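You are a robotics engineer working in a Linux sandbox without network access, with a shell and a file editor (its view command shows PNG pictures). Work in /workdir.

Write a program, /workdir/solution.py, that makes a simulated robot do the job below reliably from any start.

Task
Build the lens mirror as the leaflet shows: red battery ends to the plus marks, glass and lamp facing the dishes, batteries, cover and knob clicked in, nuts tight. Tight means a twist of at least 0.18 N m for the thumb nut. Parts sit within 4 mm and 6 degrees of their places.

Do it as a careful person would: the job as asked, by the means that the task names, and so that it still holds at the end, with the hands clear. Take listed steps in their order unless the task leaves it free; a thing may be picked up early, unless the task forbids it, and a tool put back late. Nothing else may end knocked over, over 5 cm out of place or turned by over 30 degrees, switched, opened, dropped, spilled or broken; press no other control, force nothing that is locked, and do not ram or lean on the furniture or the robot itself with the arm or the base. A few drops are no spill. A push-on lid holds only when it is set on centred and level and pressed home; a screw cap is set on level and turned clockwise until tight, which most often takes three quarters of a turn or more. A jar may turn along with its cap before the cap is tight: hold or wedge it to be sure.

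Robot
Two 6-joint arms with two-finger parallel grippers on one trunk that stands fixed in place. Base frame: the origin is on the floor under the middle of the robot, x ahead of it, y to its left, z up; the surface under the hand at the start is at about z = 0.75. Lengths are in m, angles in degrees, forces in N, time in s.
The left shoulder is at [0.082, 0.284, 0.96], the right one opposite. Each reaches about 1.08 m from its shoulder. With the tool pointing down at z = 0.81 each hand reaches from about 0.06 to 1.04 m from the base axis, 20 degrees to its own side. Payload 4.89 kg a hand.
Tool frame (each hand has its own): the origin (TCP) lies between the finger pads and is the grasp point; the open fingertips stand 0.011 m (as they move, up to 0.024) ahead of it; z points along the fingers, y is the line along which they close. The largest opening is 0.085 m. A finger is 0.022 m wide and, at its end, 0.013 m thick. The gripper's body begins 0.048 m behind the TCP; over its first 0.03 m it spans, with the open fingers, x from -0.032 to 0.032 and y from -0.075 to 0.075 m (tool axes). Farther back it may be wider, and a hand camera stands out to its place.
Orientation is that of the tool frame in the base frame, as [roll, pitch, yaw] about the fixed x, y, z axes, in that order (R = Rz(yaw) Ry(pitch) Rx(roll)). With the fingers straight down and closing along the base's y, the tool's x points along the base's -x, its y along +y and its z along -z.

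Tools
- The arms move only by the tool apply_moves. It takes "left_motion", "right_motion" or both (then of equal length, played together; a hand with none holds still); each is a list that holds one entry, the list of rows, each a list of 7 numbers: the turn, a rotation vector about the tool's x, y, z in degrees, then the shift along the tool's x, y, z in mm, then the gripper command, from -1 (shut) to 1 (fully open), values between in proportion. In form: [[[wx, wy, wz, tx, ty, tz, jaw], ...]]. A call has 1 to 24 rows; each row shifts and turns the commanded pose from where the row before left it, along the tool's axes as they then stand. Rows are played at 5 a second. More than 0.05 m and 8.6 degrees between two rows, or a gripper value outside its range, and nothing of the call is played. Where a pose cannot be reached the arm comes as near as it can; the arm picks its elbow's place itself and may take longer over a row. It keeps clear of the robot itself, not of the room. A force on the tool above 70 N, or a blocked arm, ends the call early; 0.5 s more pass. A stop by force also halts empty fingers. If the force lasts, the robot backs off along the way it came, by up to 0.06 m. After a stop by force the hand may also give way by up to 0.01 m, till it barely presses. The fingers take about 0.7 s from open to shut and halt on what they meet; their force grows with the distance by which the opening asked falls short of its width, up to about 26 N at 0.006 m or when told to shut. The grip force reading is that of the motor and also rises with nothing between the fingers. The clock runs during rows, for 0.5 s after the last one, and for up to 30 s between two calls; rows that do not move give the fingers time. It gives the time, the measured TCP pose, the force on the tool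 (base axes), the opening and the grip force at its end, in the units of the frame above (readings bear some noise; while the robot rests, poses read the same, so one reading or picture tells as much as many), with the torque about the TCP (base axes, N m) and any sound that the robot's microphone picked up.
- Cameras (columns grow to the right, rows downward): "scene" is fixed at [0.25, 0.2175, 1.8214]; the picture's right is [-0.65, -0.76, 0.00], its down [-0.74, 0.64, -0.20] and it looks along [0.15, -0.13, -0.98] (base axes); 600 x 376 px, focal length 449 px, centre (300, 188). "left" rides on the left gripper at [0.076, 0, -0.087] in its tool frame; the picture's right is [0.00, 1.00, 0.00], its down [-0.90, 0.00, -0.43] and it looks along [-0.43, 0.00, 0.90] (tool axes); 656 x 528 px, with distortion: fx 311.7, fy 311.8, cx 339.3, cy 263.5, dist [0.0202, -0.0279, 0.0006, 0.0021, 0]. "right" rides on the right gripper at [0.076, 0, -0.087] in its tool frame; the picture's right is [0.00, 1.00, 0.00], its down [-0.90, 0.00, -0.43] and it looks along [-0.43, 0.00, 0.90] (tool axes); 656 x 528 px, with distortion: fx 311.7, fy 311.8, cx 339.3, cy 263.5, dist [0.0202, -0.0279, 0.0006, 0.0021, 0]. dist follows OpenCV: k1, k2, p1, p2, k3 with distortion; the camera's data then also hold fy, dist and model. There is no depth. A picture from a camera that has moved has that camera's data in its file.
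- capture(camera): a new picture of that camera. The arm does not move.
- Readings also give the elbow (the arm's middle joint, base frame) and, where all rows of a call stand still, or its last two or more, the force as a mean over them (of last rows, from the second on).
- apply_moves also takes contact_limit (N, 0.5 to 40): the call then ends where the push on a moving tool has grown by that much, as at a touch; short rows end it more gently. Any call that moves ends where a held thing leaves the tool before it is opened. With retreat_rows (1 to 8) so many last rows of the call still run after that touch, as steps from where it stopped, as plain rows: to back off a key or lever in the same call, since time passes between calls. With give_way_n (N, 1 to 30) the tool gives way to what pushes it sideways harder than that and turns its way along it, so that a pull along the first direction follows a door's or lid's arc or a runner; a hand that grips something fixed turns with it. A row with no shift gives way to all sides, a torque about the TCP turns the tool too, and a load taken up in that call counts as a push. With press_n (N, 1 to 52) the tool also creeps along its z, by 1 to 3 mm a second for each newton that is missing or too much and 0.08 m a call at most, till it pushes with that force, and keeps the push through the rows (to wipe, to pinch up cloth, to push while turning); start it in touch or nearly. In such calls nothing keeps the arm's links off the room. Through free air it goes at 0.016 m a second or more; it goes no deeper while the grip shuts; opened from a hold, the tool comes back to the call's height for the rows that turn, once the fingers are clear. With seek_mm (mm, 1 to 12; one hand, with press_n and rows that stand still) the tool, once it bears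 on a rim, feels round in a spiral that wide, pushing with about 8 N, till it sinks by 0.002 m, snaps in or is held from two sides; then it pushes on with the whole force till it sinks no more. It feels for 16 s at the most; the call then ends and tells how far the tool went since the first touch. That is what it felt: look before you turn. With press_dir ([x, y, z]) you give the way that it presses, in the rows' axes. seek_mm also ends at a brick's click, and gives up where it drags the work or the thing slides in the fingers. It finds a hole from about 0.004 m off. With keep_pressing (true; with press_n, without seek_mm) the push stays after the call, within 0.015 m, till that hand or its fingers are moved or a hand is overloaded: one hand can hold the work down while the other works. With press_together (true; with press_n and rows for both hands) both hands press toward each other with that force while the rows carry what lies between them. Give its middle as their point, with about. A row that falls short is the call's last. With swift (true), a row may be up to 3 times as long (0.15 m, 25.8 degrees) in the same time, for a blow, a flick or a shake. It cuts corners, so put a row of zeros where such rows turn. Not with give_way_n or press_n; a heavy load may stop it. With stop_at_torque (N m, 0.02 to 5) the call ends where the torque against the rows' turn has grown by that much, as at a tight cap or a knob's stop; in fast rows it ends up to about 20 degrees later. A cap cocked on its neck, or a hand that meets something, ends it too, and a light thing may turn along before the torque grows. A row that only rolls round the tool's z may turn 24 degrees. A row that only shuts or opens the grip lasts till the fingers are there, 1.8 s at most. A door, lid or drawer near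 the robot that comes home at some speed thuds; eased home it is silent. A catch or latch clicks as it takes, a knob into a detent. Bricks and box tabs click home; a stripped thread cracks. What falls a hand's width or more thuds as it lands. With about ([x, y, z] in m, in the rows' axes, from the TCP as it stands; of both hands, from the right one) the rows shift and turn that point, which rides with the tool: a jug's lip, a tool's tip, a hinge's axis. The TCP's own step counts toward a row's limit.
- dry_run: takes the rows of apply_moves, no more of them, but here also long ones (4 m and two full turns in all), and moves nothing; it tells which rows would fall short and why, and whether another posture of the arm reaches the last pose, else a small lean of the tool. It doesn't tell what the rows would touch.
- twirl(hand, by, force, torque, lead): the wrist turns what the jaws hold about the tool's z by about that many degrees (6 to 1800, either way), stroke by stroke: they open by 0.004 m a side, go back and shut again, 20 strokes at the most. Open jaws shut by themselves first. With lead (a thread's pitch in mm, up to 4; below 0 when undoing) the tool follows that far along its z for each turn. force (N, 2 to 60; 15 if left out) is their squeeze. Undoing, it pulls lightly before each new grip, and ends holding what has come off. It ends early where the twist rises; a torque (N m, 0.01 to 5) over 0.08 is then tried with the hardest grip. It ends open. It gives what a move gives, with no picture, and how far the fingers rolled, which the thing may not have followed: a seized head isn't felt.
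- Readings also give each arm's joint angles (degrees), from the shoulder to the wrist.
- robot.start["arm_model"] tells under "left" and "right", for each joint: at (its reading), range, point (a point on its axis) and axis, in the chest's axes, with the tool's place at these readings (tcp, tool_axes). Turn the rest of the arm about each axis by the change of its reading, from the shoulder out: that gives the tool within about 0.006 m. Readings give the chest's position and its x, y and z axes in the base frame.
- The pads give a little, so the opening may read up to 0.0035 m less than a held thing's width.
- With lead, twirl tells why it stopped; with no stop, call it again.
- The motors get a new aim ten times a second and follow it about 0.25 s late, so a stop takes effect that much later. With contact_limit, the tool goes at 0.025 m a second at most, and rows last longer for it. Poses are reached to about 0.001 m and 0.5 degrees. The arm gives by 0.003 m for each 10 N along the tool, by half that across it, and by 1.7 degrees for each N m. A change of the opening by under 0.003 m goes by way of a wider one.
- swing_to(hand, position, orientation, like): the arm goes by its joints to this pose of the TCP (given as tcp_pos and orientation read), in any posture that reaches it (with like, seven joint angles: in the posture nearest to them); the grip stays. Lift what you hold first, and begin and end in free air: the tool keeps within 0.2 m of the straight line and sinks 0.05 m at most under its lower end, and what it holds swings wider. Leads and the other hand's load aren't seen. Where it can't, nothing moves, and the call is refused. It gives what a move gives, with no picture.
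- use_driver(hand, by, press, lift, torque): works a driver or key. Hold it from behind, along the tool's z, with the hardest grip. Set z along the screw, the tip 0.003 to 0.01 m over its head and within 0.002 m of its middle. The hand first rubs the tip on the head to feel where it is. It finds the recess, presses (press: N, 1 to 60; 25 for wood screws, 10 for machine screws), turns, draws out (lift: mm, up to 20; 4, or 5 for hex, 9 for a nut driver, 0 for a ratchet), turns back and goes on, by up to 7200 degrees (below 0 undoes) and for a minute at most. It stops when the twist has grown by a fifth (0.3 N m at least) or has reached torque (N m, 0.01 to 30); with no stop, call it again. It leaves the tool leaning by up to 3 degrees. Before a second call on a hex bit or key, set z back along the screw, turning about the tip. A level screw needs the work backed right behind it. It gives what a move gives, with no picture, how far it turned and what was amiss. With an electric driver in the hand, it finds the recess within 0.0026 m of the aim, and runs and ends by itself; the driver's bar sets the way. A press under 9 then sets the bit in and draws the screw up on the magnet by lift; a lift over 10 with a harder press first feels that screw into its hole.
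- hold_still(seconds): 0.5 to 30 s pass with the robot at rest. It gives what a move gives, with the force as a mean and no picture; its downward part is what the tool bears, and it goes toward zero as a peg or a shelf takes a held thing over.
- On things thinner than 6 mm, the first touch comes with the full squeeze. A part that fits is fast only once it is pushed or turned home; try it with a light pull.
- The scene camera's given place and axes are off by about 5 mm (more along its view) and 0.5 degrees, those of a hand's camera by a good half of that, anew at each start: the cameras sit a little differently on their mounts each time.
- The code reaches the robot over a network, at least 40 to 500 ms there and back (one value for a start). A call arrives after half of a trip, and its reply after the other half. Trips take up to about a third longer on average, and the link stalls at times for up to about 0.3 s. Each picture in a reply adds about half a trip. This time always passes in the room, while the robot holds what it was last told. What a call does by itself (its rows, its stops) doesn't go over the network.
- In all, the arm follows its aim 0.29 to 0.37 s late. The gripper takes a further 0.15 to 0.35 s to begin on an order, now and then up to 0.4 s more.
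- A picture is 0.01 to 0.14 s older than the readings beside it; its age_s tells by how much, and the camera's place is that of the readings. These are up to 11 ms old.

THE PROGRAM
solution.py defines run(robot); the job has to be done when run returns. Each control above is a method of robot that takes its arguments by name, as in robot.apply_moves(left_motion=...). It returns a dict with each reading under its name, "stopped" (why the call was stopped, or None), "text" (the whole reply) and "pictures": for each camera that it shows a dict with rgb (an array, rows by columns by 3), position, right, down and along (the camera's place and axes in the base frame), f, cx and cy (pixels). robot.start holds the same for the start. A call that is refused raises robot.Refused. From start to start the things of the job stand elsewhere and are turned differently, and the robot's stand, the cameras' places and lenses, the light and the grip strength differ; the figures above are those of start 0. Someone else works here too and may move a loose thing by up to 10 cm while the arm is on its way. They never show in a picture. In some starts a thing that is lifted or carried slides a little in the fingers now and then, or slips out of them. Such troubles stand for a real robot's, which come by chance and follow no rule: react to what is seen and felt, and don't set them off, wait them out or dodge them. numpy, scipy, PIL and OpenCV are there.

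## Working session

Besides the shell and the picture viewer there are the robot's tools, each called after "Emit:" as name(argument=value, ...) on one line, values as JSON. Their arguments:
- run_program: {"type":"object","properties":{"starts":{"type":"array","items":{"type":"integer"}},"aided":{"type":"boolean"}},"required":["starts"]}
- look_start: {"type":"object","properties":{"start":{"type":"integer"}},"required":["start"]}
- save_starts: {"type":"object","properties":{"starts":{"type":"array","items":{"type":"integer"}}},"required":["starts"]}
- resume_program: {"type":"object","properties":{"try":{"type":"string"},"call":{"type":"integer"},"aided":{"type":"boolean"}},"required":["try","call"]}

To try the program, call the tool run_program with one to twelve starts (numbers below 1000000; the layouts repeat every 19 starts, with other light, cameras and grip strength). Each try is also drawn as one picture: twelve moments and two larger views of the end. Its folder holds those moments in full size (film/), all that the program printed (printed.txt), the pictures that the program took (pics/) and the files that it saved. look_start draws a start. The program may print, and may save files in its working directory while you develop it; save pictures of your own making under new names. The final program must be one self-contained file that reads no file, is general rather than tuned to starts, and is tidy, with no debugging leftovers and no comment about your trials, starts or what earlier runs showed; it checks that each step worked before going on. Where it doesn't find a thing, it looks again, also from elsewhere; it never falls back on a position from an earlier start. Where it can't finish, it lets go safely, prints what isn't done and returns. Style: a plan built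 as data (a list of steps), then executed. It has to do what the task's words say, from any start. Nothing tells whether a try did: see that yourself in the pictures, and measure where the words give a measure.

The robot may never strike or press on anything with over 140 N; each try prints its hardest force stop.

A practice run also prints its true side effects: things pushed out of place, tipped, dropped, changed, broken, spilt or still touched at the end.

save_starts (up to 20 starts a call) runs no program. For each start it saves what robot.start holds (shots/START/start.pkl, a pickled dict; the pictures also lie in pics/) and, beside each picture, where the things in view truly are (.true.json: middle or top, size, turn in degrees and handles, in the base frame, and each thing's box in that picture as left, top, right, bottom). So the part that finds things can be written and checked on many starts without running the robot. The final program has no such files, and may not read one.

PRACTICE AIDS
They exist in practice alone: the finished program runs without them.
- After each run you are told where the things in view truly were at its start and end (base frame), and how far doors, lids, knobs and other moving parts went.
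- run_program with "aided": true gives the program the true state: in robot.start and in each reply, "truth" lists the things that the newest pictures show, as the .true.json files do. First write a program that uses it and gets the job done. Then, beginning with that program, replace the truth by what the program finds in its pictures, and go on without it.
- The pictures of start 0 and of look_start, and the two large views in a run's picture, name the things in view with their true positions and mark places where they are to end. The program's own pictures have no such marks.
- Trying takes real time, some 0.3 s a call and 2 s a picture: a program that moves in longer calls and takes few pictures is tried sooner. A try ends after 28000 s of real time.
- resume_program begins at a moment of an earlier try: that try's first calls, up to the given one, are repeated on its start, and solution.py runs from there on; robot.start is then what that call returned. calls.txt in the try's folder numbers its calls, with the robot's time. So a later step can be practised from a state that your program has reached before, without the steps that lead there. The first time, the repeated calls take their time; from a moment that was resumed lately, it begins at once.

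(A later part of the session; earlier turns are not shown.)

View /workdir/tmp/audit.png

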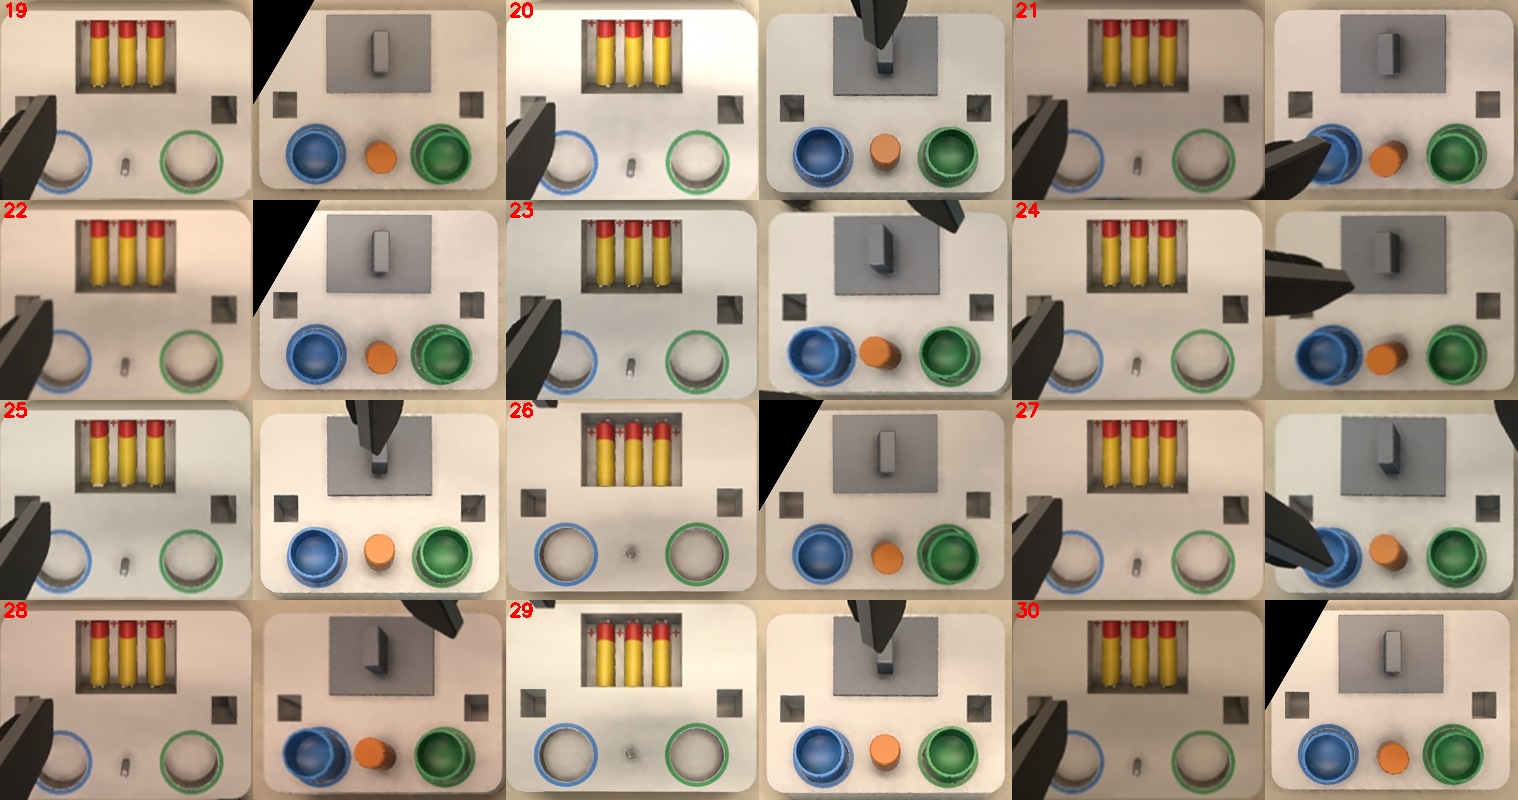

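```bash
cd /workdir; grep -h WRUNG runs/*/trace.txt | awk '{print $NF}' | sort -n | head -20 | tr '\n' ' '; grep -h WRUNG runs/*/trace.txt | wc -l; grep -E -B24 -A2 "WRUNG" runs/017_start25/trace.txt | cut -c1-220 | head -64
```

```text
0.223 0.237 0.243 0.257 0.263 0.267 0.277 0.287 0.3 0.303 0.303 0.303 0.303 0.307 0.307 0.31 0.313 0.313 0.313 0.317 30
[607 1381]    . l apply 3  [-2.5, -76.7, 183.3] [179.7, 0.2, 137.1] f [-0.4, 0.2, -0.3] tz -0.01 gap 0.0376 
[608 1383]    . l apply 3  [-3.2, -75.9, 183.4] [-179.8, 0.2, 137.1] f [0.9, -0.3, 0.0] tz 0.01 gap 0.0376 
[609 1384]    . l apply 3  [-4.2, -76.7, 183.2] [-179.8, -0.3, 137.1] f [0.1, -0.2, -1.0] tz -0.02 gap 0.0376 
[610 1386]    . l apply 1  [-4.1, -76.7, 183.3] [-179.7, -0.3, 137.0] f [0.6, 1.1, -0.6] tz 0.01 gap 0.025 
[611 1388]    . l apply 3  [-4.2, -76.6, 183.3] [-179.7, -0.3, 134.7] f [0.9, 1.1, -0.3] tz 0.2 gap 0.025 
[612 1389]    . l apply 3  [-4.1, -76.6, 183.3] [-179.7, -0.4, 131.9] f [-0.1, 0.5, -0.6] tz 0.25 gap 0.0256 
[613 1391]    . l apply 3  [-3.7, -76.4, 183.3] [-179.6, -0.3, 128.7] f [-0.4, -0.3, 0.3] tz 0.24 gap 0.0256 
[614 1392]    . l apply 3  [-3.8, -76.5, 183.3] [-179.7, -0.3, 125.6] f [-0.4, 0.4, -0.2] tz 0.16 gap 0.026 
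[615 1394]    . l apply 3  [-3.4, -76.7, 183.3] [-179.7, -0.4, 122.5] f [-0.3, 0.5, 1.0] tz 0.18 gap 0.026 
[616 1395]    . l apply 3  [-3.4, -76.8, 183.3] [-179.7, -0.2, 119.6] f [0.3, -0.9, -0.2] tz 0.17 gap 0.026 
[617 1397]    . l apply 3  [-3.5, -76.8, 183.3] [-179.7, -0.3, 116.4] f [-0.2, -0.8, -0.2] tz 0.13 gap 0.026 
[618 1399]    . l apply 3  [-3.5, -76.8, 183.4] [-179.7, -0.3, 113.6] f [-0.2, 0.9, 0.0] tz 0.12 gap 0.026 
[619 1401]    . l apply 3  [-3.5, -76.8, 183.6] [-179.7, -0.3, 110.5] f [-0.5, -0.4, -0.7] tz 0.14 gap 0.0255 
[620 1402]    . l apply 3  [-3.4, -76.7, 183.8] [-179.7, -0.3, 107.3] f [-0.7, -0.2, 0.7] tz 0.07 gap 0.0252 
[621 1404]    . l apply 3  [-3.4, -76.9, 184.1] [-179.8, -0.2, 104.4] f [-0.4, -0.2, 0.4] tz 0.15 gap 0.0252 
[622 1406]    . l apply 3  [-3.5, -77.0, 184.1] [-179.8, -0.1, 101.5] f [0.0, -1.5, -0.1] tz 0.15 gap 0.0252 
[623 1408]    . l apply 3  [-3.5, -77.0, 183.9] [-179.8, -0.1, 98.8] f [-0.1, -0.3, 2.2] tz 0.27 gap 0.0256 
[624 1410]    . l apply 3  [-3.6, -77.0, 183.8] [-179.8, -0.2, 95.5] f [-0.7, 0.2, -0.6] tz 0.23 gap 0.0256 
[625 1411]    . l apply 3  [-3.2, -76.8, 183.8] [-179.6, -0.1, 92.6] f [-0.2, -2.3, -0.8] tz 0.21 gap 0.0256 
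[626 1413]    . l apply 3  [-3.1, -76.6, 183.8] [-179.6, -0.1, 89.6] f [-0.3, 0.1, 0.1] tz 0.22 gap 0.0261 
[627 1414]    . l apply 3  [-3.2, -76.7, 183.7] [-179.6, -0.1, 86.6] f [-1.3, -0.6, 0.2] tz 0.22 gap 0.0261 
[628 1416]    . l apply 3  [-3.3, -76.6, 183.7] [-179.6, -0.1, 83.8] f [-0.6, -0.6, -0.6] tz 0.14 gap 0.0261 
[629 1417]    . l apply 3  [-3.5, -76.7, 183.7] [-179.6, -0.1, 80.5] f [0.4, -0.4, -0.3] tz 0.15 gap 0.0261 
[630 1419]    . l apply 3  [-3.5, -76.7, 183.7] [-179.6, -0.1, 77.5] f [-0.4, 0.0, -0.3] tz 0.1 gap 0.0255 
[630 1419]  WRUNG 0.237
[631 1420]    . l apply 1  [-3.5, -76.7, 183.7] [-179.6, -0.1, 77.0] f [0.3, 0.5, 0.7] tz 0.0 gap 0.0378 
[632 1423]    . l apply 7 {'contact_limit': 12} [-3.4, -76.6, 213.6] [-179.6, -0.1, 77.0] f [-0.1, -0.7, 0.2] tz 0.01 gap 0.0378 
--
[709 1717]    . l apply 3  [-3.7, 75.7, 182.7] [-179.8, -0.3, -178.5] f [0.2, 0.5, -0.2] tz 0.0 gap 0.0377 
[710 1719]    . l apply 3  [-3.7, 75.7, 183.8] [179.9, 0.1, -178.5] f [0.5, -0.2, -0.3] tz 0.03 gap 0.0377 
[711 1720]    . l apply 3  [-3.8, 75.6, 183.2] [179.9, 0.1, -178.5] f [-0.4, 0.0, 0.4] tz -0.01 gap 0.0377 
[712 1722]    . l apply 1  [-3.8, 75.7, 183.2] [179.9, 0.1, -178.5] f [0.5, 0.0, -0.3] tz -0.01 gap 0.0251 
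[713 1723]    . l apply 3  [-3.8, 75.7, 183.2] [179.9, 0.1, 178.9] f [-0.5, 0.7, -0.2] tz 0.27 gap 0.0251 
[714 1725]    . l apply 3  [-3.7, 75.7, 183.2] [-180.0, -0.1, 175.8] f [1.1, -0.4, -0.4] tz 0.29 gap 0.0259 
[715 1726]    . l apply 3  [-3.7, 75.7, 183.2] [180.0, -0.1, 172.6] f [0.4, -0.5, -0.3] tz 0.21 gap 0.0259 
[716 1728]    . l apply 3  [-4.3, 75.5, 183.2] [179.9, -0.1, 169.9] f [-0.4, 2.3, -0.2] tz 0.21 gap 0.026 
[717 1730]    . l apply 3  [-3.9, 75.4, 183.3] [179.9, -0.1, 166.8] f [-0.9, 1.3, 1.3] tz 0.14 gap 0.026 
[718 1731]    . l apply 3  [-3.8, 75.6, 183.2] [179.9, -0.1, 163.7] f [-0.1, 1.2, -0.4] tz 0.17 gap 0.026 
[719 1733]    . l apply 3  [-3.8, 75.6, 183.1] [179.9, -0.1, 160.7] f [-0.3, 0.9, 0.2] tz 0.1 gap 0.026 
[720 1734]    . l apply 3  [-3.7, 75.6, 183.1] [179.9, -0.1, 157.7] f [-0.4, 0.2, 0.3] tz 0.17 gap 0.0259 
[721 1736]    . l apply 3  [-3.7, 75.6, 183.1] [180.0, -0.1, 154.5] f [0.0, -1.0, 0.3] tz 0.06 gap 0.0259 
[722 1737]    . l apply 3  [-3.7, 75.6, 183.1] [-180.0, -0.1, 151.5] f [0.2, 0.2, 0.4] tz 0.1 gap 0.025 
[723 1739]    . l apply 3  [-3.7, 75.6, 183.1] [-180.0, -0.1, 148.8] f [0.0, -1.5, 0.0] tz 0.16 gap 0.025 
[724 1740]    . l apply 3  [-3.7, 75.6, 183.1] [180.0, -0.1, 145.9] f [-0.9, 0.6, -0.5] tz 0.23 gap 0.025 
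[725 1742]    . l apply 3  [-3.6, 75.6, 183.1] [-180.0, 0.0, 142.8] f [-0.2, -0.6, -1.4] tz 0.3 gap 0.0255 
[726 1744]    . l apply 3  [-3.6, 75.6, 183.1] [180.0, 0.0, 139.8] f [0.8, 0.9, -0.2] tz 0.21 gap 0.0255 
[727 1745]    . l apply 3  [-3.6, 75.6, 183.1] [180.0, 0.0, 136.8] f [-0.2, -0.1, 0.9] tz 0.17 gap 0.026 
[728 1747]    . l apply 3  [-3.6, 75.6, 183.1] [180.0, 0.0, 133.8] f [0.0, 0.0, -0.6] tz 0.21 gap 0.026 
[729 1748]    . l apply 3  [-3.5, 75.6, 183.1] [-180.0, 0.0, 130.6] f [-1.1, 0.6, 0.8] tz 0.15 gap 0.026 
[730 1750]    . l apply 3  [-2.7, 75.2, 183.0] [-179.9, -0.1, 127.7] f [-0.3, 0.3, -0.4] tz 0.18 gap 0.026 
[731 1751]    . l apply 3  [-2.7, 75.1, 183.0] [-179.9, -0.1, 124.7] f [0.3, 0.1, 0.1] tz 0.08 gap 0.0257 
[732 1753]    . l apply 3  [-2.7, 75.1, 183.0] [-179.9, -0.1, 121.4] f [-1.0, 0.1, 0.2] tz 0.1 gap 0.0257 
[732 1753]  WRUNG 0.257
[733 1754]    . l apply 1  [-2.7, 75.1, 183.0] [-179.9, -0.1, 121.3] f [-0.2, 0.1, 0.1] tz -0.01 gap 0.0378 
[734 1757]    . l apply 7 {'contact_limit': 12} [-3.3, 75.2, 212.9] [-179.9, -0.1, 121.4] f [0.6, 0.3, -0.1] tz 0.0 gap 0.0378 
```

```bash
cd /workdir; awk '/STEP right post/{f=1} /STEP left post/{f=0} f' runs/017_start20/trace.txt | grep -vE "^\S+ \S+    \. " | cut -c1-230 | head -60
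```

```text
[355 700] STEP right post
[355 700]  placed []
[360 711]  GRASP left True part [95.0,254.9,-24.1] [-0.2,-0.1,0.1] hold [-0.0,-0.0,148.9] [-180.0,0.0,-90.0] 0.032 0.5
[361 711]    pic v055 left drift 0.29
[361 711]   FIT post ['v055'] 2 [160] [139] 0.87 [95.5,254.1,-24.4] [0.1,-0.0,0.2] moved [0.5,-0.8,-0.3] [0.3,0.1,0.1] 
[372 731]  LIFTED post
[376 740]    pic v056 left drift 0.45
[376 740]   FIT post ['v056'] 1.5 [198] [156] 0.79 [-5.0,-73.3,17.4] [0.5,-0.3,179.4] moved [-0.7,-2.4,0.1] [-0.4,0.4,-0.5] 
[376 740]   FIT post ['v056'] 2.5 [198] [157] 0.79 [-5.1,-72.8,18.8] [0.4,-0.3,179.4] moved [-0.7,-1.9,1.5] [-0.3,0.5,-0.4] 
[376 740]   FIT post ['v056'] 2.5 [179] [124] 0.69 [-5.0,-74.9,11.9] [1.6,-0.2,179.5] moved [-0.6,-4.0,-5.4] [-1.5,0.4,-0.4] 
[376 740]   FIT post ['v056'] 2.5 [179] [123] 0.69 [-5.0,-74.9,11.7] [1.5,-0.2,179.4] moved [-0.6,-4.0,-5.6] [-1.4,0.4,-0.4] 
[376 740]   FIT post ['v056'] 2.5 [171] [106] 0.62 [-4.7,-77.8,2.0] [2.9,-0.1,179.5] moved [-0.3,-6.9,-15.3] [-2.8,0.2,-0.3] 
[376 740]   HOLD [0.5,-0.8,149.3] [179.5,-0.4,-89.5] frame [372.4,28.8,784.5] [0.0,0.0,0.1]
[381 747]    pic v057 left drift 0.15
[381 747]   FIT post ['v057'] 1.5 [201] [155] 0.77 [-4.3,-71.2,2.5] [-0.9,0.1,-179.7] moved [0.0,1.5,0.1] [1.0,0.0,-0.2] 
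[381 747]   FIT post ['v057'] 2.5 [203] [165] 0.81 [-4.3,-70.7,4.0] [-1.0,0.0,-179.7] moved [-0.0,2.1,1.6] [1.2,0.0,-0.2] 
[381 747]   FIT post ['v057'] 2.5 [173] [128] 0.74 [-4.2,-72.4,-4.9] [-0.1,0.1,-179.7] moved [0.1,0.3,-7.3] [0.3,0.0,-0.1] 
[381 747]   FIT post ['v057'] 2.5 [172] [129] 0.75 [-4.2,-72.3,-5.0] [-0.2,0.1,-179.7] moved [0.1,0.4,-7.4] [0.4,-0.0,-0.1] 
[381 747]   FIT post ['v057'] 2.5 [153] [96] 0.63 [-4.2,-72.6,-15.7] [0.1,0.1,-179.6] moved [0.1,0.2,-18.1] [0.1,-0.0,-0.1] 
[381 747]   FIT post ['v057'] 2.5 [152] [98] 0.64 [-4.2,-72.5,-21.1] [-0.0,0.1,-179.6] moved [0.1,0.2,-23.5] [0.2,-0.0,-0.1] 
[381 747]   FIT post ['v057'] 2.5 [142] [88] 0.62 [-4.1,-72.9,-30.6] [0.3,0.1,-179.6] moved [0.2,-0.2,-33.0] [-0.1,-0.1,-0.0] 
[381 747]   HOLD [0.6,-2.0,149.1] [179.6,0.6,-89.3] frame [372.4,28.8,784.5] [0.0,0.0,0.1]
[386 753]    pic v058 left drift 0.47
[386 753]   FIT post ['v058'] 1.5 [200] [162] 0.81 [-4.6,-73.9,2.2] [0.8,-0.1,179.6] moved [0.1,-1.2,0.2] [-0.5,-0.0,-0.2] 
[386 753]   FIT post ['v058'] 2.5 [199] [159] 0.8 [-4.6,-73.9,2.3] [1.2,-0.0,179.7] moved [0.1,-1.2,0.3] [-0.8,-0.1,-0.1] 
[386 753]   FIT post ['v058'] 2.5 [186] [153] 0.82 [-4.6,-74.4,0.2] [0.9,-0.1,179.7] moved [0.0,-1.8,-1.8] [-0.6,0.0,-0.1] 
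[386 753]   FIT post ['v058'] 2.5 [172] [129] 0.75 [-4.6,-73.7,-6.6] [0.5,-0.1,179.8] moved [0.0,-1.0,-8.6] [-0.2,0.0,-0.1] 
[386 753]   FIT post ['v058'] 2.5 [160] [112] 0.7 [-4.6,-74.0,-15.7] [0.7,-0.1,179.8] moved [0.1,-1.3,-17.7] [-0.4,-0.0,-0.1] 
[386 753]   FIT post ['v058'] 2.5 [161] [114] 0.71 [-4.6,-73.7,-15.9] [0.3,-0.1,179.8] moved [0.0,-1.0,-17.9] [-0.0,-0.0,-0.1] 
[386 753]   FIT post ['v058'] 2.5 [147] [92] 0.63 [-4.6,-74.2,-27.9] [0.8,-0.1,179.8] moved [0.0,-1.5,-29.9] [-0.4,-0.0,-0.0] 
[386 753]   FIT post ['v058'] 2.5 [140] [86] 0.61 [-4.7,-74.2,-32.8] [0.7,-0.1,179.8] moved [0.0,-1.5,-34.8] [-0.4,-0.0,-0.0] 
[386 753]   HOLD [0.6,-2.0,149.0] [179.6,0.2,-89.1] frame [372.4,28.8,784.5] [0.0,0.0,0.1]
[390 758]    pic v059 left drift 0.2
[390 758]   FIT post ['v059'] 1.5 [200] [162] 0.81 [-4.2,-71.0,2.7] [-0.5,0.0,180.0] moved [-0.0,1.3,0.1] [0.6,0.0,-0.2] 
[390 758]   FIT post ['v059'] 2.5 [201] [167] 0.83 [-4.2,-70.9,3.0] [-0.5,0.0,180.0] moved [-0.0,1.4,0.4] [0.6,-0.0,-0.2] 
[390 758]   FIT post ['v059'] 2.5 [188] [152] 0.81 [-4.3,-71.7,0.7] [-0.5,-0.0,-179.9] moved [-0.0,0.6,-1.9] [0.6,0.0,-0.1] 
[390 758]   FIT post ['v059'] 2.5 [171] [128] 0.75 [-4.2,-72.2,-6.1] [0.0,0.0,-179.9] moved [0.0,0.0,-8.7] [0.1,-0.0,-0.1] 
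[390 758]   FIT post ['v059'] 2.5 [160] [106] 0.66 [-4.2,-72.3,-15.4] [0.1,0.0,-179.9] moved [0.1,-0.1,-18.0] [-0.0,-0.0,-0.0] 
[390 758]   FIT post ['v059'] 2.5 [146] [92] 0.63 [-4.1,-72.4,-21.3] [0.2,0.1,-179.9] moved [0.1,-0.1,-23.9] [-0.1,-0.1,-0.0] 
[390 758]   FIT post ['v059'] 2.5 [142] [89] 0.63 [-4.1,-72.9,-30.9] [0.5,0.1,-179.9] moved [0.1,-0.6,-33.5] [-0.4,-0.0,-0.0] 
[390 758]   FIT post ['v059'] 2.5 [141] [88] 0.62 [-4.1,-72.2,-32.0] [0.0,0.1,-179.9] moved [0.1,0.0,-34.6] [0.1,-0.0,-0.0] 
[390 758]   HOLD [0.6,-2.3,148.9] [179.6,0.8,-89.0] frame [372.4,28.8,784.5] [0.0,0.0,0.1]
[392 760]    pic v060 left drift 0.36
[392 760]   FIT post ['v060'] 1.5 [201] [163] 0.81 [-4.1,-72.7,2.8] [0.5,-0.0,179.8] moved [0.1,-1.2,0.1] [-0.6,-0.0,-0.2] 
[392 760]   FIT post ['v060'] 2.5 [202] [167] 0.83 [-4.1,-72.2,3.2] [0.5,-0.0,179.8] moved [0.0,-0.8,0.4] [-0.6,-0.0,-0.1] 
[392 760]   FIT post ['v060'] 2.5 [187] [151] 0.81 [-4.1,-73.1,1.2] [0.6,-0.0,179.9] moved [0.1,-1.6,-1.5] [-0.6,-0.0,-0.1] 
[392 760]   FIT post ['v060'] 2.5 [187] [150] 0.8 [-4.1,-73.2,0.3] [0.4,-0.0,179.9] moved [0.1,-1.7,-2.5] [-0.5,-0.0,-0.1] 
[392 760]   FIT post ['v060'] 2.5 [159] [108] 0.68 [-4.1,-72.9,-15.2] [0.5,-0.0,179.9] moved [0.1,-1.5,-17.9] [-0.5,-0.0,-0.0] 
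[392 760]   FIT post ['v060'] 2.5 [156] [102] 0.65 [-4.1,-72.9,-19.9] [0.4,-0.0,179.9] moved [0.1,-1.4,-22.7] [-0.5,-0.0,-0.0] 
[392 760]   FIT post ['v060'] 2.5 [146] [93] 0.64 [-4.1,-73.1,-27.9] [0.5,-0.0,179.9] moved [0.1,-1.7,-30.6] [-0.6,-0.0,-0.0] 
[392 760]   FIT post ['v060'] 2.5 [142] [88] 0.62 [-4.1,-73.2,-32.2] [0.5,-0.0,179.9] moved [0.1,-1.7,-34.9] [-0.6,-0.0,-0.0] 
[392 760]   HOLD [0.6,-1.9,148.9] [179.6,0.2,-88.8] frame [372.4,28.8,784.5] [0.0,0.0,0.1]
[392 760] TROUBLE <run_path>.Trouble: the post does not keep still in the fingers
[395 767]    pic v061 left drift 0.32
[395 767]   FIT post ['v061'] 1.5 [201] [159] 0.79 [96.3,253.4,19.4] [0.0,0.1,179.7] moved [0.2,-0.2,0.0] [-0.0,-0.1,-0.1] 
[395 767]   FIT post ['v061'] 2.5 [201] [160] 0.8 [96.3,253.4,19.5] [0.0,0.1,179.6] moved [0.2,-0.2,0.1] [-0.0,-0.1,-0.1] 
[395 767]   FIT post ['v061'] 2.5 [179] [134] 0.75 [96.4,251.2,11.7] [1.0,0.1,179.8] moved [0.2,-2.4,-7.7] [-1.0,-0.1,0.0] 
[395 767]   FIT post ['v061'] 2.5 [179] [138] 0.77 [96.4,251.2,11.3] [0.9,0.1,179.8] moved [0.2,-2.5,-8.1] [-0.9,-0.1,-0.0] 
[395 767]   FIT post ['v061'] 2.5 [180] [140] 0.78 [96.4,251.1,11.0] [0.8,0.1,179.7] moved [0.2,-2.5,-8.3] [-0.8,-0.1,-0.0] 
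[395 767]   FIT post ['v061'] 2.5 [165] [109] 0.66 [96.5,247.3,-1.6] [3.0,0.2,179.8] moved [0.4,-6.4,-21.0] [-3.0,-0.2,0.0] 
```

```bash
cd /workdir; awk '/STEP left post/{f=1} /STEP mirror/{f=0} f' runs/017_start26/trace.txt | grep -vE "^\S+ \S+      [a-z]" | cut -c1-210 | head -120
```

```text
[484 944] STEP left post
[484 944]  placed ['right post']
[485 946]    . l apply 1  [-58.0, -72.5, 258.9] [179.8, -0.1, 179.8] f [-0.4, 0.4, -0.3] tz 0.0 gap 0.0321 
[487 952]    . l apply 21  [94.0, 185.3, 168.9] [-179.7, -0.6, -91.0] f [-0.5, -0.2, 0.3] tz 0.02 gap 0.0321 
[487 952]  GRASP left True part [95.2,184.5,-24.5] [-0.1,-0.1,-1.1] hold [-0.0,-0.0,148.9] [-180.0,0.0,-90.0] 0.032 0.5
[488 952]    pic v071 left drift 0.36
[488 952]   FIT post ['v071'] 2 [156] [135] 0.87 [94.6,184.6,-24.8] [-0.1,0.2,0.3] moved [-0.6,0.1,-0.3] [0.0,0.2,1.3] 
[489 954]    . l apply 3  [95.6, 185.9, 163.7] [179.7, 0.3, -89.5] f [-0.6, -0.3, -0.3] tz 0.0 gap 0.0321 
[490 955]    . l apply 3  [95.8, 184.5, 163.7] [179.8, -0.2, -89.5] f [0.2, 0.2, 0.0] tz 0.0 gap 0.0321 
[491 956]    . l apply 3  [94.7, 185.0, 163.8] [179.8, -0.2, -89.5] f [0.7, 1.0, 0.2] tz -0.01 gap 0.0321 
[492 958]    . l apply 3  [95.1, 185.2, 164.8] [179.8, -0.2, -90.0] f [-0.6, -0.1, 0.3] tz 0.03 gap 0.0321 
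[493 961]    . l apply 12 {'contact_limit': 6} [95.5, 185.1, 123.5] [179.8, -0.2, -90.0] f [-0.4, -0.3, -0.3] tz 0.0 gap 0.0321 
[494 963]    . l apply 3  [95.4, 185.1, 123.5] [-179.9, 0.3, -89.5] f [-0.9, 1.1, 0.5] tz -0.01 gap 0.0321 
[495 964]    . l apply 3  [94.7, 185.5, 124.6] [179.8, -0.2, -89.5] f [-0.2, -0.6, 0.4] tz 0.01 gap 0.0321 
[496 966]    . l apply 3  [94.1, 184.7, 124.7] [179.8, -0.2, -89.5] f [0.2, -0.9, -0.1] tz 0.04 gap 0.0321 
[497 967]    . l apply 3  [94.9, 184.7, 124.1] [179.8, -0.2, -90.0] f [0.2, 0.3, -0.1] tz 0.02 gap 0.0321 
[498 968]    . l apply 1  [94.9, 184.7, 124.2] [179.7, -0.2, -90.0] f [-1.2, 0.0, -0.4] tz -0.02 gap 0.0201 
[499 971]    . l apply 7 {'contact_limit': 12} [95.1, 184.7, 153.8] [179.8, -0.2, -90.0] f [-0.4, 0.6, -0.4] tz 0.0 gap 0.0201 
[499 971]  LIFTED post
[501 974]    . l apply 11  [-3.8, 71.8, 167.5] [179.8, 0.1, -90.1] f [-0.7, -0.1, -1.0] tz 0.01 top 18 gap 0.0201 
[502 974]    pic v072 left drift 0.42
[502 974]   FIT post ['v072'] 1.5 [194] [41] 0.21 [-4.8,71.7,18.6] [-0.0,0.3,-0.1] moved [0.0,-0.1,-0.0] [0.0,0.0,0.0] 
[502 974]   FIT post ['v072'] 2.5 [176] [52] 0.3 [-4.8,83.6,21.8] [5.2,0.3,-0.1] moved [0.0,11.8,3.1] [5.2,0.0,0.0] 
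[502 974] TROUBLE <run_path>.Trouble: the post is not to be made out in the fingers
[504 978]    . l apply 10  [94.9, 185.3, 168.9] [180.0, 0.3, -89.6] f [-0.4, 0.5, -1.1] tz -0.02 gap 0.0201 
[505 978]    pic v073 left drift 0.22
[505 978]   FIT post ['v073'] 1.5 [194] [39] 0.2 [94.6,186.4,19.8] [0.3,0.1,0.3] moved [-0.1,0.0,-0.0] [0.0,0.0,-0.0] 
[505 978]   FIT post ['v073'] 2.5 [177] [54] 0.31 [94.3,198.5,22.4] [5.5,0.2,0.3] moved [-0.4,12.2,2.6] [5.2,0.1,-0.1] 
[505 978]   HOLD [-0.0,0.8,151.7] [-179.9,-10.5,-90.0] frame [472.3,-121.5,784.3] [0.0,0.0,0.0]
[506 980]    . l apply 6  [95.9, 184.7, 163.9] [-180.0, -10.5, -90.0] f [-1.2, -0.1, 16.9] tz 0.02 gap 0.0201 
[507 982]    . l apply 3  [95.7, 185.5, 163.7] [-179.8, -11.0, -90.1] f [-2.9, -1.9, 28.0] tz 0.04 gap 0.0201 
[508 983]    . l apply 3  [95.6, 184.0, 163.2] [-179.4, -10.9, -90.1] f [-1.9, -5.2, 36.5] tz 0.04 gap 0.0201 
[509 985]    . l apply 3  [95.7, 184.6, 161.0] [-179.4, -11.1, -90.1] f [-1.4, -5.7, 40.8] tz 0.06 gap 0.0201 
[510 985]    pic v074 left drift 0.42
[510 985]   FIT post ['v074'] 1.5 [154] [31] 0.2 [96.1,179.5,9.3] [-1.2,-0.3,-0.2] moved [-0.4,-2.1,-0.0] [-0.5,0.1,-0.1] 
[510 985]   FIT post ['v074'] 2.5 [150] [35] 0.23 [96.2,181.9,7.8] [0.1,-0.3,-0.1] moved [-0.3,0.4,-1.5] [0.8,0.1,-0.1] 
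[511 987]    . l apply 24 {'contact_limit': 3} [95.7, 185.5, 158.3] [-179.3, -11.2, -90.2] f [-0.4, 0.5, -0.4] tz -0.03 gap 0.0201 ['stopped in row 3 (left hand): TOUCH']
[512 988]    . l apply 1  [96.4, 184.8, 159.0] [-179.3, -11.2, -90.2] f [-0.1, 0.5, 0.6] tz 0.0 gap 0.0251 
[513 992]    . l apply 16 {'contact_limit': 12} [97.4, 184.5, 234.3] [-179.3, -11.2, -90.2] f [-0.2, 0.0, 0.9] tz -0.02 gap 0.0251 
[513 992] STEP left post
[515 994]    . l apply 4  [95.6, 119.0, 187.6] [179.7, 0.1, -90.1] f [-0.3, -0.2, -0.1] tz 0.0 gap 0.0251 
[516 996]    . l apply 1  [95.5, 119.0, 187.9] [179.7, 0.1, -90.1] f [0.6, 0.3, -0.2] tz 0.0 gap 0.0854 
[517 996]    pic v075 left drift 0.27
[519 1001]    . l apply 18  [30.9, 183.5, 187.8] [-179.8, 0.3, -179.7] f [0.7, -1.0, -0.2] tz -0.02 gap 0.0854 
[520 1001]    pic v076 left drift 0.39
[522 1006]    . l apply 18  [97.3, 248.7, 188.0] [-179.7, 0.0, 90.1] f [-0.4, 0.7, 0.0] tz -0.02 gap 0.0854 
[523 1006]    pic v077 left drift 0.57
[523 1006]   FIT mirror ['v075', 'v076', 'v077'] 2 [0, 0, 10] [0, 0, 5] 0.2 [95.0,-212.2,34.3] [1.1,-0.2,-0.2] moved [0.2,0.0,-0.0] [0.0,-0.2,-0.2] 
[523 1006]   FIT lamp bar ['v075', 'v076', 'v077'] 2 [0, 0, 0] [0, 0, 0] 0.0 [4.9,-212.0,-21.0] [0.1,-0.9,-0.0] moved [0.0,0.0,0.0] [-0.0,0.0,-0.0] 
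[523 1006]   FIT nut ['v075', 'v076', 'v077'] 2 [41, 0, 44] [41, 0, 44] 1.0 [-153.3,210.4,-26.4] [0.8,-1.5,2.2] moved [0.2,-0.1,0.2] [-0.0,-0.5,0.0] 
[523 1006]   FIT nut ['v075', 'v076', 'v077'] 2 [33, 46, 17] [33, 46, 13] 0.96 [-32.1,396.3,-26.4] [-2.7,0.8,0.7] moved [-0.1,-0.1,-0.1] [-0.3,-0.1,-0.0] 
[523 1006] STOCK 5 13
[523 1006]  placed ['right post']
[524 1014]    . l apply 1  [97.3, 248.7, 188.0] [-179.7, 0.0, 90.1] f [0.2, 0.9, 0.9] tz -0.03 gap 0.0307 
[526 1018]    . l apply 13  [102.3, 104.9, 58.9] [-171.6, -48.1, 84.5] f [-1.0, -0.6, -0.7] tz 0.0 gap 0.0307 
[526 1018]  GRASP left True part [96.9,119.1,-1.4] [-6.0,12.4,-90.0] hold [2.6,0.0,17.8] [180.0,-36.0,180.0] 0.031 0.3
[527 1018]    pic v078 left drift 0.34
[527 1018]   FIT post ['v078'] 2 [125] [67] 0.54 [96.5,117.9,-1.5] [-5.6,12.8,-89.8] moved [-0.4,-1.2,-0.0] [0.5,-0.4,0.1] 
[528 1020]    . l apply 3  [102.4, 102.4, 53.9] [-171.5, -48.8, 85.4] f [0.3, 0.0, -0.2] tz 0.0 gap 0.0307 
[529 1021]    . l apply 3  [102.4, 102.4, 53.9] [-171.5, -48.8, 85.4] f [0.5, 0.3, 0.2] tz 0.0 gap 0.0307 
[530 1022]    . l apply 3  [102.3, 102.4, 53.9] [-172.2, -48.5, 85.4] f [0.0, -0.5, 0.6] tz 0.0 gap 0.0307 
[531 1024]    . l apply 3  [102.3, 102.4, 53.9] [-171.5, -48.8, 84.9] f [-0.8, 0.1, 0.1] tz 0.01 gap 0.0307 
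[532 1027]    . l apply 11 {'contact_limit': 6} [98.7, 111.9, 15.6] [-172.0, -48.6, 85.3] f [-0.9, -0.1, -0.1] tz -0.01 gap 0.0304 
[533 1028]    . l apply 3  [98.1, 111.0, 16.1] [-171.7, -48.2, 85.6] f [0.8, -0.4, 0.3] tz 0.0 gap 0.031 
[534 1030]    . l apply 3  [98.1, 110.8, 14.9] [-171.4, -48.8, 84.8] f [-0.2, -0.3, 0.0] tz -0.01 gap 0.031 
[535 1031]    . l apply 3  [97.8, 112.1, 14.7] [-172.1, -48.6, 85.3] f [-0.4, 0.9, -0.5] tz 0.03 gap 0.031 
[536 1033]    . l apply 3  [97.9, 112.1, 14.7] [-171.4, -48.8, 85.3] f [0.0, 0.2, -0.2] tz 0.0 gap 0.031 
[537 1034]    . l apply 1  [97.7, 112.0, 14.8] [-172.0, -48.7, 85.8] f [-0.3, 0.1, 0.0] tz -0.02 gap 0.0201 
[538 1036]    . l apply 7 {'contact_limit': 12} [98.5, 111.4, 45.3] [-171.5, -48.7, 85.4] f [0.2, 0.4, -0.9] tz 0.0 gap 0.0201 
[538 1036]  LIFTED post
[540 1043]    . l apply 24  [99.8, 137.6, 80.4] [179.7, 54.0, 89.6] f [-0.2, -0.4, -0.5] tz -0.03 top 65 gap 0.0201 
[541 1044]    . l apply 3  [99.9, 137.6, 80.4] [179.6, 54.0, 89.6] f [-0.2, -0.1, 0.4] tz 0.01 gap 0.0201 
[542 1044]    pic v079 left drift 0.16
[542 1044]   FIT post ['v079'] 1.5 [63] [53] 0.84 [99.9,121.0,78.4] [164.9,-89.6,105.0] moved [0.1,0.5,0.2] [-0.3,0.2,-0.0] 
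[542 1044]   FIT post ['v079'] 2.5 [62] [62] 1.0 [99.8,122.7,80.2] [8.8,-89.3,-98.8] moved [0.0,2.2,2.0] [0.8,0.2,0.0] 
[542 1044]   FIT post ['v079'] 2.5 [69] [57] 0.83 [99.8,122.9,72.3] [11.7,-89.4,-101.8] moved [0.0,2.3,-5.9] [0.7,0.2,0.0] 
[542 1044]   FIT post ['v079'] 2.5 [73] [55] 0.75 [99.8,123.0,66.3] [12.7,-89.4,-102.7] moved [0.0,2.5,-11.9] [0.6,0.2,0.0] 
[542 1044]   FIT post ['v079'] 2.5 [78] [55] 0.71 [99.8,123.1,60.3] [14.7,-89.5,-104.8] moved [0.0,2.5,-18.0] [0.6,0.2,-0.0] 
[542 1044]   FIT post ['v079'] 2.5 [75] [56] 0.75 [99.8,123.2,54.2] [18.2,-89.5,-108.3] moved [0.0,2.7,-24.0] [0.5,0.1,-0.0] 
[542 1044]   FIT post ['v079'] 2.5 [81] [58] 0.72 [99.9,123.1,44.2] [10.3,-89.2,-100.4] moved [0.1,2.6,-34.0] [0.9,0.2,-0.0] 
[542 1044]   FIT post ['v079'] 2.5 [81] [58] 0.72 [99.9,123.3,43.4] [31.2,-89.7,-121.3] moved [0.0,2.8,-34.9] [0.4,0.1,-0.0] 
[542 1044]   HOLD [2.0,-0.1,16.6] [180.0,-36.3,179.8] frame [472.5,-121.3,784.3] [0.0,0.0,0.1]
[543 1047]    . l apply 5  [99.7, 136.9, 65.0] [179.6, 54.0, 89.6] f [0.0, -1.0, -0.6] tz 0.0 gap 0.0201 
[544 1048]    . l apply 3  [99.7, 136.8, 65.0] [-179.6, 53.7, 90.7] f [0.0, -0.5, 0.4] tz 0.0 gap 0.0201 
[545 1050]    . l apply 3  [100.6, 136.2, 64.9] [179.5, 53.6, 89.6] f [0.0, 0.1, -0.1] tz 0.01 gap 0.0201 
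[546 1051]    . l apply 3  [99.6, 136.9, 65.7] [179.5, 53.6, 89.6] f [-0.7, -0.6, -1.1] tz 0.0 gap 0.0201 
[547 1051]    pic v080 left drift 0.23
[547 1051]   FIT post ['v080'] 1.5 [62] [57] 0.92 [99.9,120.5,63.9] [86.5,-89.9,-176.6] moved [0.0,0.3,0.2] [-0.1,0.1,0.0] 
[547 1051]   FIT post ['v080'] 2.5 [61] [58] 0.95 [99.9,121.4,65.8] [4.1,-88.4,-94.1] moved [-0.0,1.3,2.0] [1.5,0.1,0.0] 
[547 1051]   FIT post ['v080'] 2.5 [58] [52] 0.9 [99.9,121.7,58.0] [4.1,-88.4,-94.1] moved [-0.0,1.5,-5.8] [1.6,0.1,0.0] 
[547 1051]   FIT post ['v080'] 2.5 [59] [52] 0.88 [99.9,121.9,52.0] [4.2,-88.4,-94.2] moved [-0.0,1.7,-11.8] [1.6,0.1,0.0] 
[547 1051]   FIT post ['v080'] 2.5 [59] [54] 0.92 [99.9,122.1,46.0] [5.5,-88.6,-95.6] moved [-0.0,2.0,-17.8] [1.4,0.0,0.0] 
[547 1051]   FIT post ['v080'] 2.5 [58] [54] 0.93 [99.9,122.3,39.9] [5.3,-88.5,-95.4] moved [-0.0,2.1,-23.9] [1.4,0.0,0.0] 
[547 1051]   FIT post ['v080'] 2.5 [59] [52] 0.88 [99.9,122.5,33.9] [5.5,-88.5,-95.5] moved [0.0,2.3,-29.9] [1.4,0.0,0.0] 
[547 1051]   FIT post ['v080'] 2.5 [66] [57] 0.86 [99.9,122.7,29.2] [7.2,-88.7,-97.2] moved [0.0,2.6,-34.6] [1.2,0.0,0.0] 
[547 1051]   HOLD [1.9,-0.2,16.3] [180.0,-36.3,179.7] frame [472.7,-121.3,784.3] [0.0,0.0,0.1]
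[548 1053]    . l apply 3  [99.6, 136.8, 64.5] [179.5, 53.6, 89.6] f [-0.7, 0.5, 0.3] tz 0.02 gap 0.0201 
[549 1054]    . l apply 3  [100.0, 135.7, 65.0] [179.5, 53.6, 89.6] f [-0.3, 0.0, 0.1] tz 0.03 gap 0.0201 
[550 1056]    . l apply 3  [99.9, 135.6, 64.8] [179.5, 53.6, 90.1] f [0.5, -0.4, -0.5] tz 0.03 gap 0.0201 
[551 1057]    . l apply 3  [100.0, 135.6, 65.2] [179.7, 53.8, 89.9] f [0.4, 0.1, 0.3] tz -0.01 gap 0.0201 
[552 1059]    . l apply 8 {'contact_limit': 3} [99.9, 136.2, 56.6] [179.8, 53.9, 89.9] f [-0.3, 0.0, 0.4] tz 0.0 gap 0.0201 ['stopped in row 7 (left hand): TOUCH']
[553 1061]    . l apply 1  [99.9, 136.2, 56.6] [179.8, 53.9, 89.9] f [-0.4, 0.6, -0.2] tz 0.01 gap 0.0344 
[554 1066]    . l apply 24 {'contact_limit': 12} [99.4, 135.4, 172.2] [179.8, 53.9, 90.0] f [0.3, -0.5, -0.4] tz 0.02 gap 0.0344 
[555 1068]    . l apply 6 {'contact_limit': 12} [99.8, 133.9, 200.6] [179.8, 53.9, 89.9] f [-0.4, 0.5, 0.4] tz -0.01 gap 0.0344 
[557 1072]    . l apply 9  [99.0, 174.4, 254.3] [179.9, 0.1, 90.0] f [0.2, -1.8, 0.2] tz 0.0 gap 0.0344 
[558 1073]    . l apply 1  [99.4, 174.1, 254.3] [179.9, 0.1, 90.0] f [0.1, -0.2, -0.1] tz 0.0 gap 0.085 
[559 1073]    pic v081 left drift 0.29
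[561 1078]    . l apply 18  [154.9, 120.0, 253.6] [-179.5, 0.1, 0.3] f [-0.9, 0.0, -0.4] tz 0.02 gap 0.085 
[562 1078]    pic v082 left drift 0.23
[564 1085]    . l apply 24  [47.5, 120.7, 254.1] [-179.8, 0.0, 177.6] f [0.5, 0.0, 0.1] tz 0.02 gap 0.085 
[565 1087]    . l apply 5  [46.2, 120.6, 254.0] [-179.6, 0.0, -179.7] f [0.1, -0.1, 0.6] tz 0.0 gap 0.085 
[566 1087]    pic v083 left drift 0.37
[566 1087]   FIT mirror ['v081', 'v082', 'v083'] 2 [87, 47, 69] [57, 41, 52] 0.74 [94.6,-213.2,34.5] [1.3,0.0,0.1] moved [-0.1,-0.9,0.2] [0.2,0.0,0.1] 
[566 1087]   FIT lamp bar ['v081', 'v082', 'v083'] 2 [70, 139, 7] [67, 135, 4] 0.95 [3.7,-213.2,-21.1] [0.1,-0.7,-0.4] moved [-1.2,-1.1,-0.1] [0.0,0.2,-0.4] 
[566 1087]   FIT nut ['v081', 'v082', 'v083'] 2 [42, 29, 0] [41, 29, 0] 0.99 [-153.0,210.4,-26.5] [0.8,-1.8,2.2] moved [0.3,0.0,-0.1] [0.0,-0.3,0.0] 
[566 1087]   FIT nut ['v081', 'v082', 'v083'] 2 [0, 33, 11] [0, 33, 11] 1.0 [-31.6,396.0,-26.8] [-2.7,0.9,0.7] moved [0.4,-0.3,-0.3] [-0.0,0.1,-0.0] 
[566 1087] STOCK 6 13
[567 1095]    . l apply 1  [46.2, 120.6, 254.0] [-179.6, 0.0, -179.7] f [-0.9, -0.5, 0.1] tz -0.02 gap 0.0322 
[569 1100]    . l apply 21  [99.6, 117.0, 166.1] [-179.8, 0.0, 89.3] f [-1.1, -0.1, -0.1] tz -0.02 gap 0.0322 
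[569 1100]  GRASP left True part [99.9,117.2,-28.3] [-0.1,0.0,-0.8] hold [0.0,0.0,148.9] [180.0,0.0,90.0] 0.032 0.2
```

```bash
cd /workdir; cat dev/state.py; cat dev/util.py | head -60; python -c "
import cv2,numpy as np
a=[cv2.imread(f'runs/017_start26/v{n:03d}.png') for n in (67,72,73,74)]
cv2.imwrite('tmp/a.png',np.vstack([np.hstack(a[:2]),np.hstack(a[2:])]))"; grep -n "pic v06[5-9]" runs/017_start26/trace.txt
```

```text
"""Restores the program's state from a traced run."""
from util import *
KINDS={k.name:k for k in KIT}; KINDS.update({'post!':FALLEN_POST,'nut!':NUT_ON_RIM,'nut!!':NUT_ON_HEAD})
class R:
    Refused=KeyError
    def __init__(s,n): s.start=pickle.load(open(f'/workdir/shots/{n%19}/start.pkl','rb'))
def view(run,n):
    f=f'/workdir/runs/{run}/v{n:03d}'; d=pickle.load(open(f+'.pkl','rb'))
    v=View({**d['picture'],'rgb':cv2.imread(f+'.png')[:,:,::-1]},d['mount'],d['gap']).place(d['frame'],d['error']); v.name=f'v{n:03d}'; v.d=d
    return v
def last(run): return max(int(f[-7:-4]) for f in glob.glob(f'/workdir/runs/{run}/v*.pkl'))
def restore(run,n=None):
    n=n or last(run); b=Builder(R(int(run.split('start')[1])),PLAN)
    for i in range(1,n+1):
        d=pickle.load(open(f'/workdir/runs/{run}/v{i:03d}.pkl','rb'))
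        a=[a for a in b.arms if a.side==d['side']][0]; a.frame,a.camera_error=d['frame'],d['error']
    for a in b.arms:
        if abs(a.frame[0,3]-d['frame'][0,3])>0.003: a.frame=d['frame']
    b.bench.parts=[Part(KINDS[k],p,bl) for k,p,bl in d['parts']]; b.bench.leaflet=[Solid(*l) for l in d['leaflets']]
    return b
import pickle,glob,os,time,sys
from lib import *
np.set_printoptions(suppress=True,linewidth=200)
MOUNT=shift(0.076, 0, -0.087) @ turn('y', -25.5) @ turn('z', 90)
def loadview(f,cal=None):
    r=pickle.load(open(f,'rb')); side=list(r['pictures'])[0]
    gap=r['last'][side+'_finger_gap'] if 'last' in r else 0.085
    v=View(r['pictures'][side],MOUNT,gap); v.side=side; v.truth=r.get('truth'); v.name=os.path.basename(f)[:-4]; v.last=r.get('last')
    if cal: v.place(*cal[side])
    return v
def draw(kind,pose,view,blockers=(),size=None,out=300,reach=1.5):
    px=view.project(kind.corners(pose)); c=(px.min(0)+px.max(0))/2; h=size or (px.max(0)-px.min(0)).max()/2*1.25+5
    k=out/(2*h); M=np.array([[k,0,out/2-k*c[0]],[0,k,out/2-k*c[1]]])
    im=cv2.warpAffine(view.pixels,M,(out,out),flags=cv2.INTER_CUBIC)[:,:,::-1].copy()
    s,n,e=match_edges(kind,pose,view,blockers,reach); p=view.project(carry(pose,s))
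    for a,b,nn in zip(p,e,n):
        ok=np.isfinite(b[0]) and abs((a-b)@nn)<0.9
        cv2.circle(im,tuple(np.round(M@np.r_[a,1]).astype(int)),1,(255,255,255) if ok else (255,0,255),-1)
    cv2.putText(im,getattr(view,'name',''),(2,12),0,0.4,(0,255,255),1)
    return im
def sheet(ims,cols,f='/workdir/tmp/a.png'):
    ims=list(ims)
    while len(ims)%cols: ims.append(ims[0]*0)
    cv2.imwrite(f,np.vstack([np.hstack(ims[i:i+cols]) for i in range(0,len(ims),cols)]))
def show(p): return f"{np.round(p[:3,3]*1e3,1)} {np.round(Rotation.from_matrix(p[:3,:3]).as_euler('xyz',degrees=True),1)}"
572:[441 867]    pic v065 right drift 0.27
582:[447 880]    pic v066 left drift 0.17
598:[462 906]    pic v067 left drift 0.48
612:[467 913]    pic v068 left drift 0.21
637:[481 938]    pic v069 left drift 0.38
```

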